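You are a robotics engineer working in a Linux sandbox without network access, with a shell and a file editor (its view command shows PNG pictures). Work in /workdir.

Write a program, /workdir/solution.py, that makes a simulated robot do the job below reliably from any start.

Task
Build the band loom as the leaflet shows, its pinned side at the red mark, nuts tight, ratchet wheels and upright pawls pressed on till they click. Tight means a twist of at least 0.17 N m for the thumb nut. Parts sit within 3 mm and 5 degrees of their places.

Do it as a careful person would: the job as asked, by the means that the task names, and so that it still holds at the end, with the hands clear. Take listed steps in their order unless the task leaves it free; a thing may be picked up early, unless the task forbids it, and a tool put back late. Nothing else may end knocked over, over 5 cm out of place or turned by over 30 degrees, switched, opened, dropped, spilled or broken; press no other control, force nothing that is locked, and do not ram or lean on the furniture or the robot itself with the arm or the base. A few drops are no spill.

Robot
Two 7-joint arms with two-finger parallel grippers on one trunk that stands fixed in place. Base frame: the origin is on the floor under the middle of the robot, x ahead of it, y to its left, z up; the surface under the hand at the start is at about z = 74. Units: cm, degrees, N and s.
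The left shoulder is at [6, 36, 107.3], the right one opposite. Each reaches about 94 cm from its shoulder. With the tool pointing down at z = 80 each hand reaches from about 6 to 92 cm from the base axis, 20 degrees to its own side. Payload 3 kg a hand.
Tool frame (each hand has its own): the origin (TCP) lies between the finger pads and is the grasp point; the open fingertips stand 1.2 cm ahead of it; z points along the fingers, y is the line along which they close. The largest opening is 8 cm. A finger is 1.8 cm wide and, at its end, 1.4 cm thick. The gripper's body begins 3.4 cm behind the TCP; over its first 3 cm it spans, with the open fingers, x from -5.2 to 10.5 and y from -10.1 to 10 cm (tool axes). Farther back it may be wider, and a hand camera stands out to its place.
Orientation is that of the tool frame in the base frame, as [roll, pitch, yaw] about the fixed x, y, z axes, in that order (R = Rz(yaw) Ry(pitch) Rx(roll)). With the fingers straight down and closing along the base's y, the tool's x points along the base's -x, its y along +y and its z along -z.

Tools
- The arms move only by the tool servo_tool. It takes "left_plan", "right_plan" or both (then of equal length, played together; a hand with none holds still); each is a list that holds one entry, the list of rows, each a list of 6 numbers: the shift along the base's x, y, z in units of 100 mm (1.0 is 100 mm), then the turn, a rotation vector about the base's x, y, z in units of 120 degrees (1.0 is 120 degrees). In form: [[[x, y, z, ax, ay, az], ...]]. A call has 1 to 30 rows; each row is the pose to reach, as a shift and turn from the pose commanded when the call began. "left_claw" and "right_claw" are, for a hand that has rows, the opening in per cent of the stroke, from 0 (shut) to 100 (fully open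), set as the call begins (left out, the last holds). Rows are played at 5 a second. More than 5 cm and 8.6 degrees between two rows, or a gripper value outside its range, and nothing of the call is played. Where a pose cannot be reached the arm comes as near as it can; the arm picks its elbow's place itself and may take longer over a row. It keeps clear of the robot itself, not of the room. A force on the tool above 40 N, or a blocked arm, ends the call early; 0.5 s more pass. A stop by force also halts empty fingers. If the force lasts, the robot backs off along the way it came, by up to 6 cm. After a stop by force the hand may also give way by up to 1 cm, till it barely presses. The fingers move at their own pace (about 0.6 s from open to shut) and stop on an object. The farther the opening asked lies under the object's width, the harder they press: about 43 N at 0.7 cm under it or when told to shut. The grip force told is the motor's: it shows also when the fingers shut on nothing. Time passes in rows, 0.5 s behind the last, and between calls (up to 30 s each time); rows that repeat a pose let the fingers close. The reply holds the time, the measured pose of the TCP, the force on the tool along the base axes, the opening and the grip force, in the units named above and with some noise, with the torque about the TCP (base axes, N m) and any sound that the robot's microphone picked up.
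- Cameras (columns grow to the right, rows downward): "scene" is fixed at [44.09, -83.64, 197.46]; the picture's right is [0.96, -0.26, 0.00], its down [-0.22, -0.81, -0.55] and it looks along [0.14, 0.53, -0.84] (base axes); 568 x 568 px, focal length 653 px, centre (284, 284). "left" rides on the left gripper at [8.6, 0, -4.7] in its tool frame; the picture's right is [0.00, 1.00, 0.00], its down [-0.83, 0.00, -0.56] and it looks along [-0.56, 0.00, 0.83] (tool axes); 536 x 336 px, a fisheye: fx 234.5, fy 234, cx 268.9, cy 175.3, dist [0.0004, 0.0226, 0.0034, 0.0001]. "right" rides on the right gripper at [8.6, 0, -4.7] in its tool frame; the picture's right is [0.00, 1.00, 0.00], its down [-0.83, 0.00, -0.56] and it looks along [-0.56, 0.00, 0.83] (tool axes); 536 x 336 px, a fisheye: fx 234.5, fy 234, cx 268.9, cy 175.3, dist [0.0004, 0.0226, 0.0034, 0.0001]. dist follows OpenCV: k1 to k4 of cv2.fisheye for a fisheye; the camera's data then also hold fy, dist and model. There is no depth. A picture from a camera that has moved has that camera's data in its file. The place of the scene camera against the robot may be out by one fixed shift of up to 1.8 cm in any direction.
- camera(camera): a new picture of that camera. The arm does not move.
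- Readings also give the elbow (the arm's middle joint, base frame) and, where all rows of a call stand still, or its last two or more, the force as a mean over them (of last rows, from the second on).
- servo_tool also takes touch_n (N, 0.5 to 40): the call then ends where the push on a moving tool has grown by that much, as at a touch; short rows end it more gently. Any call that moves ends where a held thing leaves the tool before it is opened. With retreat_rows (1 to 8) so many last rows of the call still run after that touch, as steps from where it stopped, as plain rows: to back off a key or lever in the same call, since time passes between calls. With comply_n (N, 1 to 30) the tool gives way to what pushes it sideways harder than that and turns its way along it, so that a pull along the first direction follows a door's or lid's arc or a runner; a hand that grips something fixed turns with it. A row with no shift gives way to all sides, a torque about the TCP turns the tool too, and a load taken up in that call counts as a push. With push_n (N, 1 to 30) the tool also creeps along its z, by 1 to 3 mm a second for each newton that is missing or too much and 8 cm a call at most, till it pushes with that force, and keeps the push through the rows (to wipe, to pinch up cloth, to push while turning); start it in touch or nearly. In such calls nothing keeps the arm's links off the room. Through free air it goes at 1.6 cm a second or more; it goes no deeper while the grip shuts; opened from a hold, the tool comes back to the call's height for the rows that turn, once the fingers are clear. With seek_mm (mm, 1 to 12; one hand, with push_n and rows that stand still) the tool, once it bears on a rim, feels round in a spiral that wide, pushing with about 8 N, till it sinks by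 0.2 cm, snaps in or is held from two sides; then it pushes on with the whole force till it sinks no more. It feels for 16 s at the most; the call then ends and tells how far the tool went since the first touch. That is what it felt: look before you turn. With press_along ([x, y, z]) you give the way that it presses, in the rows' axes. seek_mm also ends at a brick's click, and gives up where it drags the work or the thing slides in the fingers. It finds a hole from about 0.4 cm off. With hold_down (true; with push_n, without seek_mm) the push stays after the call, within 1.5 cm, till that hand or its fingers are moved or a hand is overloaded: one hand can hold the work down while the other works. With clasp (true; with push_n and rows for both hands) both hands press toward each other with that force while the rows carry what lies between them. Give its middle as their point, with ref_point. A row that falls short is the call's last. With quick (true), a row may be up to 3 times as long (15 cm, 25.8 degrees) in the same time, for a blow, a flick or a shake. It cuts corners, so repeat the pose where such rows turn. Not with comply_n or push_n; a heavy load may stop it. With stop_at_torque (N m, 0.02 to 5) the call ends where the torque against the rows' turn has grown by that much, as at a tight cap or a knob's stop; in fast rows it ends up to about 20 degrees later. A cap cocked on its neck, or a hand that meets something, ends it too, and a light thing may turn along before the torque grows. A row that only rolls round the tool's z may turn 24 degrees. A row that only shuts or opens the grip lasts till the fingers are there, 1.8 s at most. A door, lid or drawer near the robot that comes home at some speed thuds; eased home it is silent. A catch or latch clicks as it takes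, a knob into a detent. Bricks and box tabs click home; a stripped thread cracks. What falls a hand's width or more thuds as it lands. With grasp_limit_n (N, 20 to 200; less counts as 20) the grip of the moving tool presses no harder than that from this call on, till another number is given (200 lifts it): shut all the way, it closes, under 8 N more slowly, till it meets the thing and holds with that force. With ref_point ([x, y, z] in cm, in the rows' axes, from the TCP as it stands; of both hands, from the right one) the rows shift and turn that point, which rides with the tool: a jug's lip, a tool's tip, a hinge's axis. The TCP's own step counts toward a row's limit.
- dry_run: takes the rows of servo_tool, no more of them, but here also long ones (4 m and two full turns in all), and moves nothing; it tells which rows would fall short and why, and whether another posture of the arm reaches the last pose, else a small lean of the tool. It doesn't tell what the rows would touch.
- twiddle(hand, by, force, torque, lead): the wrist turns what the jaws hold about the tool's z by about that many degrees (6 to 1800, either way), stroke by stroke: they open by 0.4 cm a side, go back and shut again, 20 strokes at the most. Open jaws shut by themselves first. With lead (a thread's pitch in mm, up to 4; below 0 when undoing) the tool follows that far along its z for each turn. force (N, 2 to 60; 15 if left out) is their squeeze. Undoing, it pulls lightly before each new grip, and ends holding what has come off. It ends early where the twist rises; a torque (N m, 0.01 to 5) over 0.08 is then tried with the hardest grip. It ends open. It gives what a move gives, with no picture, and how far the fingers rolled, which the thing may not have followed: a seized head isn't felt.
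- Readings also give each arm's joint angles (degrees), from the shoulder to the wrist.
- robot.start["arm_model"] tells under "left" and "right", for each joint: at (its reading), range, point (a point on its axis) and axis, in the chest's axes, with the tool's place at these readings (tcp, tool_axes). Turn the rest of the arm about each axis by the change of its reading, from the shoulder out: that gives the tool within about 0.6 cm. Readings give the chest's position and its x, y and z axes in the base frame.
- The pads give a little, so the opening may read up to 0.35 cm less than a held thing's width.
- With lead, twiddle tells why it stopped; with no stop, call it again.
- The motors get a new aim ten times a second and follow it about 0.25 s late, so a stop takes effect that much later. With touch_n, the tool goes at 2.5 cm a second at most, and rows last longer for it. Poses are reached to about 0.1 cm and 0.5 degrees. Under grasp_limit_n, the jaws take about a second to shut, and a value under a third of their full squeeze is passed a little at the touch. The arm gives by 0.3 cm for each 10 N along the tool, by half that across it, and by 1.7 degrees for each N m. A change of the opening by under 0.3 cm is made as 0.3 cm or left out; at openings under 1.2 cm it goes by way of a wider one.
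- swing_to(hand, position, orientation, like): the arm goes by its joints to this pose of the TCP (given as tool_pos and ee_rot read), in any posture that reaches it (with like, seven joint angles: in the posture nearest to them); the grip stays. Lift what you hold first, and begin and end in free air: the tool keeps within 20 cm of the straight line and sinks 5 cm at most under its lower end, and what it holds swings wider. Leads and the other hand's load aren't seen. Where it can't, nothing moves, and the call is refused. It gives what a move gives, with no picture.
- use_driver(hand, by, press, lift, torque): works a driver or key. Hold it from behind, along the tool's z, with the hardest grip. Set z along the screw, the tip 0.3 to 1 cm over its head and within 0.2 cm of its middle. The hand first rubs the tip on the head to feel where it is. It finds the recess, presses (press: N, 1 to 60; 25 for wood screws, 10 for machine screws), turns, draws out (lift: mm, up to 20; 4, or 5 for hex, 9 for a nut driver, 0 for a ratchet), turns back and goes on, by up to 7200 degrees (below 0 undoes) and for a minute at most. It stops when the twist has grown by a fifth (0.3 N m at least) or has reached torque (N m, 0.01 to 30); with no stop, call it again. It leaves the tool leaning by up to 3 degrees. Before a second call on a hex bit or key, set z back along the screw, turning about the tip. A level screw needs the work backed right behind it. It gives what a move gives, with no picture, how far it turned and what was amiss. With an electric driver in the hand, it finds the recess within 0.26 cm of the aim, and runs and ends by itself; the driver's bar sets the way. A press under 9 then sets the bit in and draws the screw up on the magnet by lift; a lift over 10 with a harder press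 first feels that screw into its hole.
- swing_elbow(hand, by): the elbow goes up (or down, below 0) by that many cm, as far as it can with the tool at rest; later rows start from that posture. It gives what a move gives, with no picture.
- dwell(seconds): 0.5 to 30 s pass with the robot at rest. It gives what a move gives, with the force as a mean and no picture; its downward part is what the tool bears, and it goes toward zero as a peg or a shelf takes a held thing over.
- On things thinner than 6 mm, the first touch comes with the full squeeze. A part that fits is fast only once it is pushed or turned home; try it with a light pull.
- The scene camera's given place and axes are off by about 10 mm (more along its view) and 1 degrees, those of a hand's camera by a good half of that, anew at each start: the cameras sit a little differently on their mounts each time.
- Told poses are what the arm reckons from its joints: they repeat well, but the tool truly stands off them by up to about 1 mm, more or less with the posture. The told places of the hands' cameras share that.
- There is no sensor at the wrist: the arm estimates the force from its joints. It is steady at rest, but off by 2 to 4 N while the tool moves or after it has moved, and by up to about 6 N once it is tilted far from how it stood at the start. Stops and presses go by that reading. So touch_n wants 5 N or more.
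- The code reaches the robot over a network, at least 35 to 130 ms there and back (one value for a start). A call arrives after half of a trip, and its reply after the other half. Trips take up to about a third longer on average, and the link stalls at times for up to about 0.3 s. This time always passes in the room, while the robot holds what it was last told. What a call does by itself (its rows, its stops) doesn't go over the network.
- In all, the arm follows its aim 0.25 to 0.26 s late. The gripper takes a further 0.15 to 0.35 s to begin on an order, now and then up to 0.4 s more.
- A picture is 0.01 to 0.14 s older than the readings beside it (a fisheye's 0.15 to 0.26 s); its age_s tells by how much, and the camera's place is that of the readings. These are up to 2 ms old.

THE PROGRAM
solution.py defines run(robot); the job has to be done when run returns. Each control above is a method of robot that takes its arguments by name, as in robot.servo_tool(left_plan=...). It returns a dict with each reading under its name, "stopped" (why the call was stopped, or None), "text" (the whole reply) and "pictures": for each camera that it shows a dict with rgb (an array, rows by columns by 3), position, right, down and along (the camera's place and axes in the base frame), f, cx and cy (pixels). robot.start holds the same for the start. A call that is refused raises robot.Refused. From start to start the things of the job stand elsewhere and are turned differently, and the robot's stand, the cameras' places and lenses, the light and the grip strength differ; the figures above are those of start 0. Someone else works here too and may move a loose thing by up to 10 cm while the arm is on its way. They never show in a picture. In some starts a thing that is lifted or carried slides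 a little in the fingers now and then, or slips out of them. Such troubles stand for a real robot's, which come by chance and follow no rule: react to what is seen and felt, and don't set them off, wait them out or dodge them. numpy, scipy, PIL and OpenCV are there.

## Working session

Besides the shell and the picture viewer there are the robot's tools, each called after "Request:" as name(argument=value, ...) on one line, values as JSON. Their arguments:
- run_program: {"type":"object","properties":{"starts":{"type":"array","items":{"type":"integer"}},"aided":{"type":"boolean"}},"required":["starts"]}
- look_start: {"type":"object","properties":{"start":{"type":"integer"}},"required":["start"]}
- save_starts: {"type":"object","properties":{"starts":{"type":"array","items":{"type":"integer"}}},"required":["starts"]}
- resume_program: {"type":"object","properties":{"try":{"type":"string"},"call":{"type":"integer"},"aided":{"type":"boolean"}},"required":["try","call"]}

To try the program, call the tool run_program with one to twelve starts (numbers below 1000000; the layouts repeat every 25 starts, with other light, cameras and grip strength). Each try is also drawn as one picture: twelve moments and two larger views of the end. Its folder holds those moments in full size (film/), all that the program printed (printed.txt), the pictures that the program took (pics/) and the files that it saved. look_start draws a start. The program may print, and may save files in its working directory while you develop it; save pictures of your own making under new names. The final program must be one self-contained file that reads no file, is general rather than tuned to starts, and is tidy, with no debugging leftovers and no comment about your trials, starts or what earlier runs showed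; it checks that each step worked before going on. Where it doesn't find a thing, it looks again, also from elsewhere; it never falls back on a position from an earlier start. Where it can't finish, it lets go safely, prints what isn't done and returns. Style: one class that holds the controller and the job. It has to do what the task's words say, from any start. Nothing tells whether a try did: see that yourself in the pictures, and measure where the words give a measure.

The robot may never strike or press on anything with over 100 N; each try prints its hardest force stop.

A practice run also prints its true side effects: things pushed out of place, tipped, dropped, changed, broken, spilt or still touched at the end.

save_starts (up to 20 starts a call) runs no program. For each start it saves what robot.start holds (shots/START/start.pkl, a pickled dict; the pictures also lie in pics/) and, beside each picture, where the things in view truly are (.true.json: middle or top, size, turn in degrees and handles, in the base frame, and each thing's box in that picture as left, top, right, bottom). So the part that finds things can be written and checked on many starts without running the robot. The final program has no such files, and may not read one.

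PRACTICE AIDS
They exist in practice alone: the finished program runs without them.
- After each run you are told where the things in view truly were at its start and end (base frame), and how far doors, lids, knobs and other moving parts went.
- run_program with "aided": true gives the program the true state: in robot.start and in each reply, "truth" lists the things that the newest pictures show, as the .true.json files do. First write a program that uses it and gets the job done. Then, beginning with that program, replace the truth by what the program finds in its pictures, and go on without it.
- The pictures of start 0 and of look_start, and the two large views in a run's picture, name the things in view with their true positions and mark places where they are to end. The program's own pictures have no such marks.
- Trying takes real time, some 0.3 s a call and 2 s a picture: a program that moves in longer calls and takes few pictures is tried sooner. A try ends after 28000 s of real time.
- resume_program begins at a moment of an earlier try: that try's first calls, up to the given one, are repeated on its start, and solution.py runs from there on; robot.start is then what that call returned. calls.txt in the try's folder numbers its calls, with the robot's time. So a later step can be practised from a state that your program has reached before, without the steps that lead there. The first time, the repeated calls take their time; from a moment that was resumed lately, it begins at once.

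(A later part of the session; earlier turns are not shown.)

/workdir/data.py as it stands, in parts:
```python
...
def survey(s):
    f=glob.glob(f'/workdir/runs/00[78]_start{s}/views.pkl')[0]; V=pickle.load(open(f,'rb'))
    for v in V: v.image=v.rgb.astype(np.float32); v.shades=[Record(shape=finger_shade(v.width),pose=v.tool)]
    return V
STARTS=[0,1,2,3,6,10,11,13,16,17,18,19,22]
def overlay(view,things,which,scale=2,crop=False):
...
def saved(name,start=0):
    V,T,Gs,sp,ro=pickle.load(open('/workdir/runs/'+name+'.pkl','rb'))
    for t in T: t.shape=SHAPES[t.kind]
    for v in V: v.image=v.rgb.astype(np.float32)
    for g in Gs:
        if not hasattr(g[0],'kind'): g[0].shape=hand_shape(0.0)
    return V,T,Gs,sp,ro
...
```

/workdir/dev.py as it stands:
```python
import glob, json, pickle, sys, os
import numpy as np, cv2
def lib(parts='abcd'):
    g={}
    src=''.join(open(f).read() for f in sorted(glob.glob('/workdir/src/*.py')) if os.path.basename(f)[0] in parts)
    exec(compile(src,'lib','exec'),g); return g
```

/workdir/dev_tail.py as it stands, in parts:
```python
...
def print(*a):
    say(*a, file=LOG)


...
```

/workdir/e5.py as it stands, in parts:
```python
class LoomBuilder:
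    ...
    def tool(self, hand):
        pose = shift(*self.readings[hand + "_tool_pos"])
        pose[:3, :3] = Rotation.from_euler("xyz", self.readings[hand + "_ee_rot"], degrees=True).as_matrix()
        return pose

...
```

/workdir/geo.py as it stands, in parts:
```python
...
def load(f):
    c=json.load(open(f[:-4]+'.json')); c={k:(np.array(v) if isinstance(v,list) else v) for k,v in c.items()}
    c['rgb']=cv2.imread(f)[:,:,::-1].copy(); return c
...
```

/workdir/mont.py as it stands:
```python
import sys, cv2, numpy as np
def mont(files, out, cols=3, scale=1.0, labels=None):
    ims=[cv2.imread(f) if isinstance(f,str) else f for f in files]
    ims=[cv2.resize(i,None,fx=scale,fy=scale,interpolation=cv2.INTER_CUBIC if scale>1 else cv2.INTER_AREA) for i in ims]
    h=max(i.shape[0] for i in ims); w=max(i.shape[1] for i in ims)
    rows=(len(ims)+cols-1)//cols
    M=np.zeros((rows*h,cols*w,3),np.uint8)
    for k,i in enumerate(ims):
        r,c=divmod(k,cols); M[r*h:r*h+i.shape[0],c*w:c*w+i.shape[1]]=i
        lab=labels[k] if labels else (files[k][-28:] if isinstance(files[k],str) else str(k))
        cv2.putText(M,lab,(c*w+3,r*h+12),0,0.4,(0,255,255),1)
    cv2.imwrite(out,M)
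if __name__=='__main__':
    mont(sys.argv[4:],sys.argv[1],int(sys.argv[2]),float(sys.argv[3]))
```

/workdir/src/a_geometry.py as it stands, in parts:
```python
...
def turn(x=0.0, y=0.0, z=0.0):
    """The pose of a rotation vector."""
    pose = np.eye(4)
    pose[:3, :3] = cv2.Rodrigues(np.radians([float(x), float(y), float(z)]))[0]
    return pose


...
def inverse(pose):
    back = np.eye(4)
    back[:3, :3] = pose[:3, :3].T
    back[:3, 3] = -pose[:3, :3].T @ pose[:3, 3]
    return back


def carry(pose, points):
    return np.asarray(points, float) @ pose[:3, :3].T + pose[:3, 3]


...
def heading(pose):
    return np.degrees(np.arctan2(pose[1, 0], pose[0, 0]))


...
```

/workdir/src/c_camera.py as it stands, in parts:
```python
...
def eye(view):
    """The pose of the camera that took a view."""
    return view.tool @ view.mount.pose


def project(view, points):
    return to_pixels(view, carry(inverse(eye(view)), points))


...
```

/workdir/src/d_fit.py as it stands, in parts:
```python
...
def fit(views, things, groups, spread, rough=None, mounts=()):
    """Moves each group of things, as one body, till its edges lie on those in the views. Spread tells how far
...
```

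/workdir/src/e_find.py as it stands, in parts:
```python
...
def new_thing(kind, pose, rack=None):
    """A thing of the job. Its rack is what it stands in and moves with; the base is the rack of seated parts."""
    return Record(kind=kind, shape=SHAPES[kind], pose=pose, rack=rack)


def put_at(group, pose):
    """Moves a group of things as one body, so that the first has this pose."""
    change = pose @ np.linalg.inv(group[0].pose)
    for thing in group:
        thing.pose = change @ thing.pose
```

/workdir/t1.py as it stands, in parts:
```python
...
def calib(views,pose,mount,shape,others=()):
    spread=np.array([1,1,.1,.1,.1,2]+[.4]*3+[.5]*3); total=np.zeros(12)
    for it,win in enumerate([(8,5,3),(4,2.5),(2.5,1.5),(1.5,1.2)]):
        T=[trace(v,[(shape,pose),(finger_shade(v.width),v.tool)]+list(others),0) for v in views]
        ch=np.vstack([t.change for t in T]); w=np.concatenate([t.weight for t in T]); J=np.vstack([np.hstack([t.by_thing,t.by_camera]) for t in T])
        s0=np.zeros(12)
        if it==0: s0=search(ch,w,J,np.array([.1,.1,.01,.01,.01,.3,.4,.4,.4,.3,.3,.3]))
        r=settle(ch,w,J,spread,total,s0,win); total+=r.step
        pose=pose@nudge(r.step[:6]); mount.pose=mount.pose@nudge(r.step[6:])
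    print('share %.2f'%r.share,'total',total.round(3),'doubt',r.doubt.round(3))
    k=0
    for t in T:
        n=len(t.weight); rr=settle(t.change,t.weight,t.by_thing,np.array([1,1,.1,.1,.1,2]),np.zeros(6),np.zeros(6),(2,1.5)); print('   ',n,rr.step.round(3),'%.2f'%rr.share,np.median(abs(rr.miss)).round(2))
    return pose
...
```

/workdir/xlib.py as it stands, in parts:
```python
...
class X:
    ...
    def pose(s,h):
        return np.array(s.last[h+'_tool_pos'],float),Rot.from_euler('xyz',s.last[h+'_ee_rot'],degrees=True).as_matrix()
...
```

```bash
cd /workdir && ls runs/027_start4/*.pkl | tr '\n' ' ' | sed 's#runs/027_start4/##g' | cut -c1-1500; cat > t26.py <<'E'
from data import *
import os
def first(run,call): return run+'/'+os.path.basename(sorted(glob.glob('runs/%s/fit_%03d_*.pkl'%(run,call)))[0])[:-4]
if __name__=='__main__':
  ims=[]
  for run,call in (('027_start4',386),('027_start8',361)):
    V,T,Gs,sp,ro=saved(first(run,call))
    nut=Gs[0][1]; tool=Gs[0][0].pose.copy()
    print((inverse(tool)@nut.pose)[:3,3].round(2), eye(V[0])[:3,3]-tool[:3,3], (inverse(tool)@eye(V[0]))[:3,3])
    c=project(V[0],carry(nut.pose,[(0,0,.8)]))[0].astype(int)
    raw=cv2.resize(np.ascontiguousarray(V[0].rgb[c[1]-45:c[1]+45,c[0]-55:c[0]+55,::-1]),None,fx=5,fy=5,interpolation=cv2.INTER_CUBIC)
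    a=overlay(V[0],T,[nut],5)[(c[1]-45)*5:(c[1]+45)*5,(c[0]-55)*5:(c[0]+55)*5]
    fit(V,T,Gs,(.5,.05,.5,.1,.1,.1),ro); print('loose',(inverse(tool)@nut.pose)[:3,3].round(2))
    b=overlay(V[0],T,[nut,V[0].shades[0]],5)[(c[1]-45)*5:(c[1]+45)*5,(c[0]-55)*5:(c[0]+55)*5]
    ims.append(np.hstack([raw,a,b]))
  cv2.imwrite('v/a.png',np.vstack(ims))
E
python3 t26.py
```

```text
ck_00.pkl ck_01.pkl ck_02.pkl ck_03.pkl ck_04.pkl ck_05.pkl ck_06.pkl ck_07.pkl ck_08.pkl ck_09.pkl ck_10.pkl ck_11.pkl ck_12.pkl ck_13.pkl ck_14.pkl ck_15.pkl ck_16.pkl ck_17.pkl ck_fail.pkl ck_site.pkl fit_022_0.pkl fit_030_2.pkl fit_038_3.pkl fit_048_5.pkl fit_056_6.pkl fit_067_8.pkl fit_076_9.pkl fit_080_10.pkl fit_087_11.pkl fit_093_14.pkl fit_096_16.pkl fit_103_17.pkl fit_109_20.pkl fit_112_22.pkl fit_120_23.pkl fit_128_25.pkl fit_135_26.pkl fit_144_29.pkl fit_148_31.pkl fit_156_32.pkl fit_164_34.pkl fit_171_35.pkl fit_180_38.pkl fit_184_40.pkl fit_191_41.pkl fit_200_44.pkl fit_204_46.pkl fit_211_47.pkl fit_219_61.pkl fit_223_63.pkl fit_230_64.pkl fit_238_67.pkl fit_241_69.pkl fit_248_70.pkl fit_255_84.pkl fit_258_86.pkl fit_265_87.pkl fit_273_101.pkl fit_280_103.pkl fit_288_104.pkl fit_296_107.pkl fit_304_110.pkl fit_310_112.pkl fit_318_113.pkl fit_325_116.pkl fit_329_118.pkl fit_336_119.pkl fit_379_122.pkl fit_386_123.pkl fit_431_126.pkl fit_438_127.pkl fit_483_130.pkl fit_490_131.pkl fit_534_134.pkl fit_558_135.pkl fit_581_136.pkl 
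[-0.02 -0.    1.53] [-0.0735216  -8.59947433  3.87575304] [ 8.59083201  0.18679091 -3.89108472]
loose [-0.17  0.    1.55]
[0.01 0.   1.45] [-0.21140493 -8.07062347  4.78932927] [ 8.11089292  0.23718654 -4.71958564]
loose [-0.29  0.02  1.55]
```

View /workdir/v/a.png

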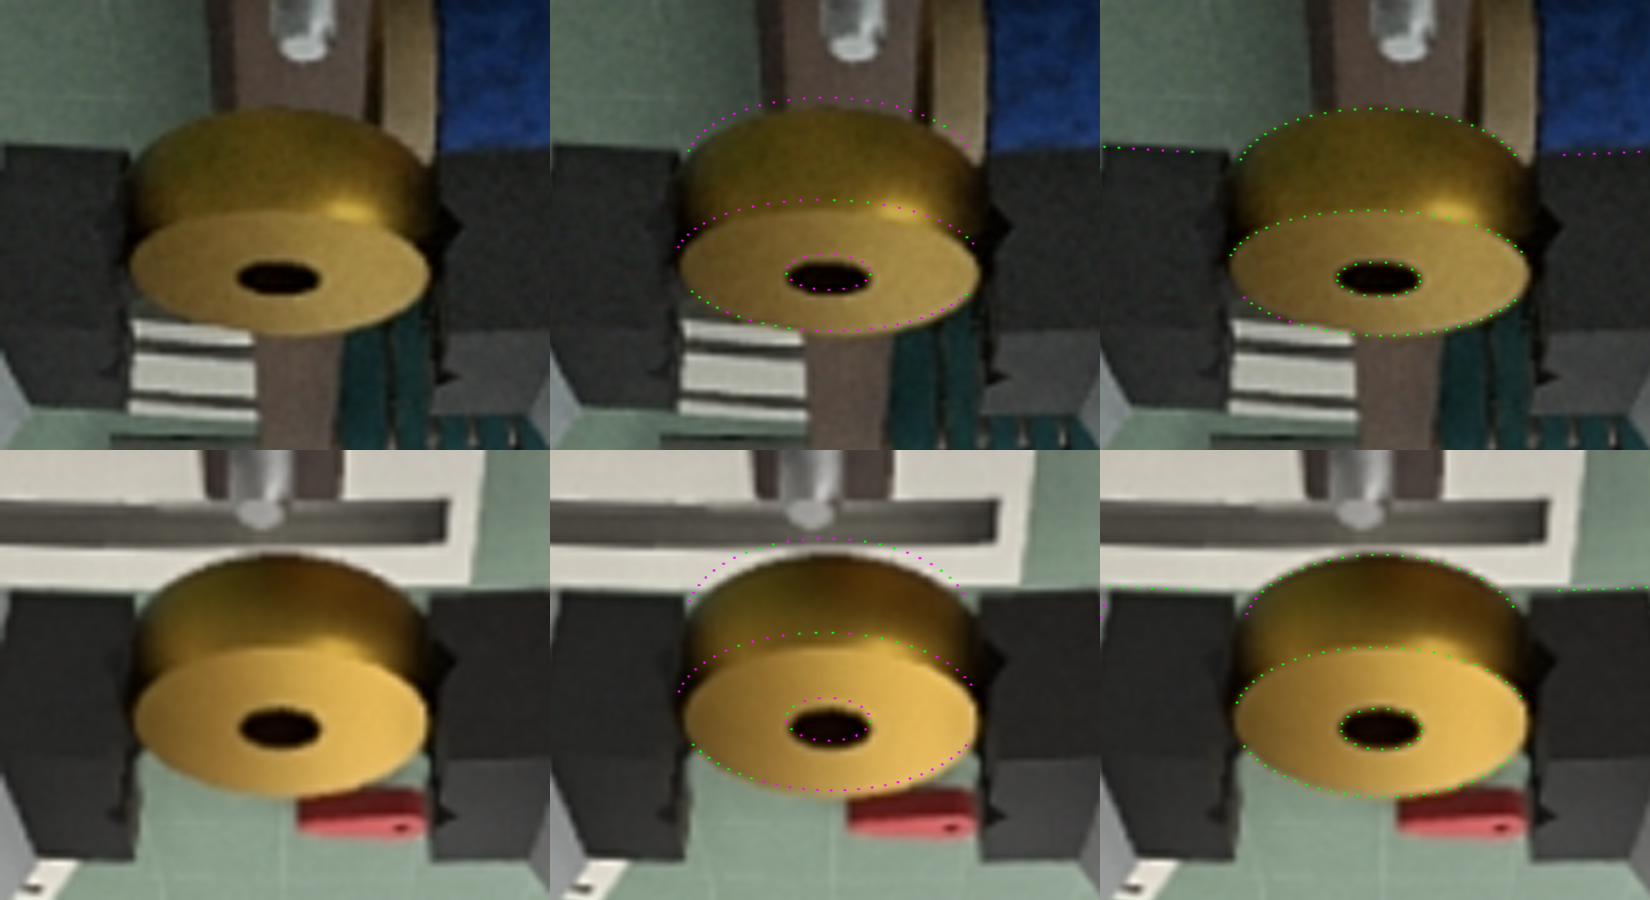

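```bash
cd /workdir && cat > t27.py <<'E'
from data import *
import os
for run in sys.argv[1:]:
  print(run)
  for f in sorted(glob.glob('runs/%s/fit_*.pkl'%run))[1:]:
    V,T,Gs,sp,ro=saved(f[5:-4])
    base=T[0]; grp=[base]+[t for t in T if t.rack is base]
    if not (Gs[0][0] is base or not hasattr(Gs[0][0],'kind')): continue
    for v in V:
        if np.linalg.norm(v.tool[:2,3]-base.pose[:2,3])>19 or abs(base.pose[0,3]-60)>3: continue
        p=base.pose.copy()
        r=fit([v],T,[grp],(0.3,0.3,0.001,0.001,0.001,1),(0.2,0.2,0.001,0.001,0.001,0.4))[0]
        a=base.pose.copy()
        r2=fit([v],T,[grp],(0.3,0.3,0.5,0.001,0.001,1),None)[0]
        print(f[-11:-4],'L' if v.shades[1].pose[1,3]<v.tool[1,3] else 'R','look %4.0f'%heading(v.tool@turn(z=180)),'at',v.tool[:3,3].round(0),'base %.2f %.2f %.2f'%(*a[:2,3],heading(a)),'share %.2f'%r.share,'| free z: %.2f %.2f %.2f'%tuple(base.pose[:3,3]),Gs[0][-1].kind)
        put_at(grp,p)
E
python3 t27.py 027_start4 027_start8
```

```text
027_start4
t_076_9 L look  -30 at [55.  6. 89.] base 59.98 -9.12 -90.04 share 0.79 | free z: 59.94 -9.09 74.11 base
t_076_9 R look    0 at [ 55. -24.  90.] base 59.95 -8.94 -89.95 share 0.90 | free z: 59.96 -8.94 73.98 base
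_087_11 L look  -90 at [55. -9. 86.] base 60.03 -9.10 -89.90 share 0.83 | free z: 59.94 -9.10 74.17 pinned
_093_14 L look  -90 at [55. -9. 88.] base 60.01 -9.09 -89.96 share 0.93 | free z: 59.97 -9.08 74.17 base
_103_17 L look  -90 at [65. -9. 86.] base 59.98 -9.11 -90.04 share 0.93 | free z: 59.98 -9.11 74.16 plain
_109_20 L look  -90 at [65. -9. 88.] base 59.96 -9.13 -90.02 share 0.93 | free z: 59.96 -9.13 74.15 pinned
_135_26 R look    0 at [ 60. -21.  90.] base 59.94 -8.93 -89.90 share 0.74 | free z: 59.97 -8.92 74.01 board
_144_29 R look   -0 at [ 60. -21.  85.] base 60.00 -8.92 -89.88 share 0.82 | free z: 59.99 -8.92 74.05 plain
_171_35 R look   -0 at [60.  3. 90.] base 59.91 -8.92 -89.90 share 0.88 | free z: 59.93 -8.92 73.98 board
_180_38 R look   -0 at [60.  3. 85.] base 59.92 -8.93 -89.93 share 0.90 | free z: 59.92 -8.93 73.99 board
_191_41 L look    0 at [ 60.  -9. 100.] base 60.03 -9.09 -89.91 share 0.85 | free z: 60.00 -9.07 74.13 heddle
_200_44 L look    0 at [60. -9. 95.] base 59.95 -9.10 -89.99 share 0.90 | free z: 59.95 -9.10 74.13 board
_211_47 R look    0 at [60. -4. 87.] base 59.88 -8.87 -89.95 share 0.72 | free z: 59.90 -8.90 74.00 roller
_219_61 R look    0 at [60. -1. 88.] base 59.90 -8.89 -89.98 share 0.89 | free z: 59.90 -8.89 74.00 board
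_230_64 R look   -0 at [ 60. -14.  86.] base 59.99 -8.96 -89.86 share 0.80 | free z: 59.97 -8.94 74.04 roller
_238_67 R look   -0 at [ 60. -17.  88.] base 59.96 -8.94 -89.90 share 0.90 | free z: 59.97 -8.94 74.06 roller
_248_70 R look    0 at [60.  1. 86.] base 59.90 -8.91 -89.91 share 0.86 | free z: 59.91 -8.92 74.02 warp
_255_84 R look    0 at [59.  2. 88.] base 59.88 -8.90 -89.84 share 0.90 | free z: 59.89 -8.90 74.01 roller
_265_87 R look    0 at [ 60. -19.  86.] base 59.96 -8.90 -89.81 share 0.82 | free z: 59.94 -8.90 74.06 cloth
273_101 R look    1 at [ 60. -20.  88.] base 59.96 -8.91 -89.85 share 0.91 | free z: 59.96 -8.91 74.06 roller
288_104 L look  -90 at [ 65. -12.  89.] base 59.88 -9.14 -90.41 share 0.66 | free z: 59.86 -9.14 74.03 rail
296_107 L look  -90 at [ 65. -12.  90.] base 59.91 -9.15 -90.71 share 0.72 | free z: 59.91 -9.14 74.12 rail
304_110 L look  -90 at [ 65. -13.  90.] base 59.94 -9.10 -90.04 share 0.81 | free z: 59.95 -9.10 74.13 roller
318_113 L look  -90 at [ 55. -12.  90.] base 60.10 -9.15 -89.76 share 0.76 | free z: 60.06 -9.15 74.18 rail
325_116 L look  -90 at [ 55. -12.  91.] base 60.02 -9.10 -89.96 share 0.73 | free z: 60.01 -9.09 74.20 rail
336_119 R look   90 at [65.  6. 90.] base 60.09 -8.89 -89.40 share 0.57 | free z: 60.10 -8.88 74.16 nut
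386_123 R look   91 at [ 65. -24.  90.] base 59.90 -8.74 -89.50 share 0.72 | free z: 59.89 -8.70 74.04 nut
438_127 R look   90 at [55.  6. 90.] base 59.79 -8.43 -89.69 share 0.61 | free z: 59.80 -8.37 73.95 nut
490_131 R look   90 at [ 55. -23.  89.] base 59.71 -8.12 -90.14 share 0.72 | free z: 59.69 -8.14 74.02 nut
534_134 L look  -71 at [64.  7. 92.] base 59.63 -8.29 -90.25 share 0.71 | free z: 59.67 -8.25 74.10 nut
558_135 R look   57 at [ 64. -23.  92.] base 59.70 -8.03 -90.22 share 0.78 | free z: 59.70 -8.04 74.10 nut
581_136 L look  -76 at [55.  7. 92.] base 59.70 -8.25 -90.43 share 0.69 | free z: 59.69 -8.23 74.16 nut
027_start8
_091_12 L look  -30 at [55. 10. 90.] base 59.76 -4.96 -89.79 share 0.75 | free z: 59.78 -4.97 73.96 base
_091_12 R look   -0 at [ 55. -20.  89.] base 59.77 -4.97 -89.73 share 0.92 | free z: 59.78 -4.97 73.99 base
_102_14 L look  -90 at [55. -5. 86.] base 59.77 -4.92 -89.76 share 0.89 | free z: 59.77 -4.92 73.98 pinned
_110_17 L look  -90 at [55. -5. 88.] base 59.78 -4.92 -89.76 share 0.89 | free z: 59.76 -4.91 74.01 base
_120_20 L look  -90 at [65. -5. 86.] base 59.68 -5.04 -89.69 share 0.83 | free z: 59.72 -5.00 74.03 plain
_127_23 L look  -90 at [65. -5. 88.] base 59.72 -5.02 -89.69 share 0.89 | free z: 59.73 -5.02 74.03 pinned
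_137_26 L look  -90 at [78. -2. 80.] base 59.52 -5.06 -89.25 share 0.76 | free z: 59.60 -5.00 74.06 board
_152_29 R look    0 at [ 60. -17.  90.] base 59.77 -4.96 -89.73 share 0.94 | free z: 59.79 -4.95 74.00 board
_161_32 R look   -0 at [ 60. -17.  85.] base 59.79 -4.97 -89.71 share 0.92 | free z: 59.78 -4.97 74.02 plain
_172_35 L look  -90 at [78. -2. 80.] base 59.50 -5.13 -89.32 share 0.74 | free z: 59.63 -4.97 74.07 board
_187_38 R look    1 at [60.  7. 91.] base 59.79 -4.99 -89.74 share 0.93 | free z: 59.80 -4.99 73.99 board
_196_41 R look    0 at [60.  7. 85.] base 59.82 -5.00 -89.71 share 0.91 | free z: 59.82 -4.99 74.00 board
_207_44 L look   -0 at [ 60.  -5. 100.] base 59.75 -4.93 -89.66 share 0.90 | free z: 59.74 -4.93 74.05 heddle
_215_47 L look   -0 at [60. -5. 95.] base 59.75 -4.94 -89.68 share 0.90 | free z: 59.75 -4.94 74.04 board
_226_50 R look   -0 at [60.  0. 87.] base 59.78 -4.93 -89.75 share 0.85 | free z: 59.79 -4.94 73.99 roller
_232_64 R look    0 at [60.  3. 88.] base 59.82 -4.98 -89.74 share 0.91 | free z: 59.82 -4.97 74.01 board
_242_67 R look    1 at [ 60. -10.  87.] base 59.80 -5.00 -89.63 share 0.86 | free z: 59.79 -5.00 74.03 roller
_248_81 R look    1 at [ 60. -13.  88.] base 59.79 -5.02 -89.67 share 0.91 | free z: 59.81 -5.02 73.99 roller
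_258_84 R look    0 at [60.  5. 86.] base 59.80 -4.98 -89.74 share 0.86 | free z: 59.80 -4.97 74.00 warp
_267_98 R look    2 at [59.  6. 88.] base 59.78 -4.99 -89.68 share 0.89 | free z: 59.77 -4.99 74.01 roller
277_101 R look    1 at [ 60. -15.  86.] base 59.78 -4.97 -89.67 share 0.84 | free z: 59.77 -4.98 74.04 cloth
285_115 R look    0 at [ 60. -16.  88.] base 59.79 -4.96 -89.75 share 0.87 | free z: 59.79 -4.96 74.04 roller
300_118 L look  -90 at [65. -8. 89.] base 59.70 -5.01 -89.82 share 0.71 | free z: 59.70 -5.01 74.05 rail
306_121 L look  -90 at [65. -8. 90.] base 59.69 -5.00 -89.62 share 0.62 | free z: 59.72 -5.00 74.08 rail
315_124 L look  -90 at [64. -8. 90.] base 59.72 -4.97 -89.84 share 0.70 | free z: 59.71 -4.98 74.06 roller
329_127 L look  -90 at [55. -8. 89.] base 59.72 -5.00 -89.24 share 0.70 | free z: 59.72 -4.99 74.07 rail
337_130 L look  -89 at [55. -8. 89.] base 59.72 -4.99 -89.20 share 0.65 | free z: 59.71 -4.98 74.07 rail
343_133 L look  -89 at [55. -8. 89.] base 59.76 -5.01 -89.53 share 0.65 | free z: 59.75 -5.01 74.08 rail
350_136 L look  -90 at [55. -8. 90.] base 59.71 -4.96 -89.58 share 0.79 | free z: 59.71 -4.97 74.06 rail
361_139 R look   90 at [64. 10. 90.] base 59.68 -4.92 -89.82 share 0.80 | free z: 59.68 -4.90 74.04 nut
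388_143 R look   90 at [ 65. -20.  89.] base 59.72 -4.78 -89.66 share 0.81 | free z: 59.72 -4.78 74.04 nut
441_147 R look   90 at [55. 10. 90.] base 59.70 -4.60 -89.61 share 0.71 | free z: 59.70 -4.61 73.99 nut
491_151 R look   90 at [ 55. -20.  89.] base 59.48 -4.31 -90.04 share 0.74 | free z: 59.48 -4.32 74.02 nut
535_154 L look  -68 at [64. 11. 92.] base 59.36 -4.16 -90.36 share 0.74 | free z: 59.35 -4.17 73.99 nut
```

```bash
cd /workdir && cat > t28.py <<'E'
from data import *
SC=pickle.load(open('scenes.pkl','rb'))
res={}
for s in STARTS[:9]:
    V=survey(s); T=[new_thing(k,p.copy()) for k,p in SC[s]['things']]
    mounts=list({id(v.mount):v.mount for v in V}.values())
    for _ in range(3): fit(V,T,[[t] for t in T],(1,1,0.05,.1,.1,3),(0.1,0.1,.01,.01,.01,.2) if _==0 else None,mounts) if _ else fit(V,T,[[T[0]]],(1,1,0.05,.1,.1,3),(0.1,0.1,.01,.01,.01,.2),mounts)
    for t in T:
        p=t.pose.copy(); r=fit(V,T,[[t]],(1,1,.5,.01,.01,3))[0]
        if r.share>.6: res.setdefault(t.kind,[]).append(t.pose[2,3]-p[2,3]+(p[2,3]-74 if t.kind in('nut','wheel','pawl','rail','base') else 0))
for k,v in res.items(): print(k,len(v),np.median(v).round(3),np.std(v).round(3))
E
timeout 550 python3 t28.py
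```

```text
base 9 0.015 0.028
panel rack 9 -0.005 0.004
pinned 9 -0.0 0.001
plain 9 -0.0 0.001
board rack 9 -0.003 0.019
heddle 8 0.002 0.009
board 18 -0.042 0.068
cradle 9 -0.0 0.001
warp 9 -0.015 0.008
cloth 9 -0.006 0.006
roller 18 -0.002 0.007
rail 18 0.048 0.032
wheel 18 -0.014 0.067
pawl 18 0.003 0.038
nut 36 0.011 0.057
```

```bash
cd /workdir && ls runs/027_start8/ | grep -E "fit_(329|300|315)" ; python3 - <<'E'
import cv2,numpy as np,glob
a=[cv2.imread(sorted(glob.glob('runs/027_start8/fit_%d_*_0.jpg'%c))[k]) for c,k in ((329,-1),(329,0))]
cv2.imwrite('v/a.png',np.vstack(a))
E
```

```text
fit_300_118.pkl
fit_300_118_0.jpg
fit_300_119_0.jpg
fit_300_120_0.jpg
fit_315_124.pkl
fit_315_124_0.jpg
fit_315_125_0.jpg
fit_329_127.pkl
fit_329_127_0.jpg
fit_329_128_0.jpg
fit_329_129_0.jpg
```

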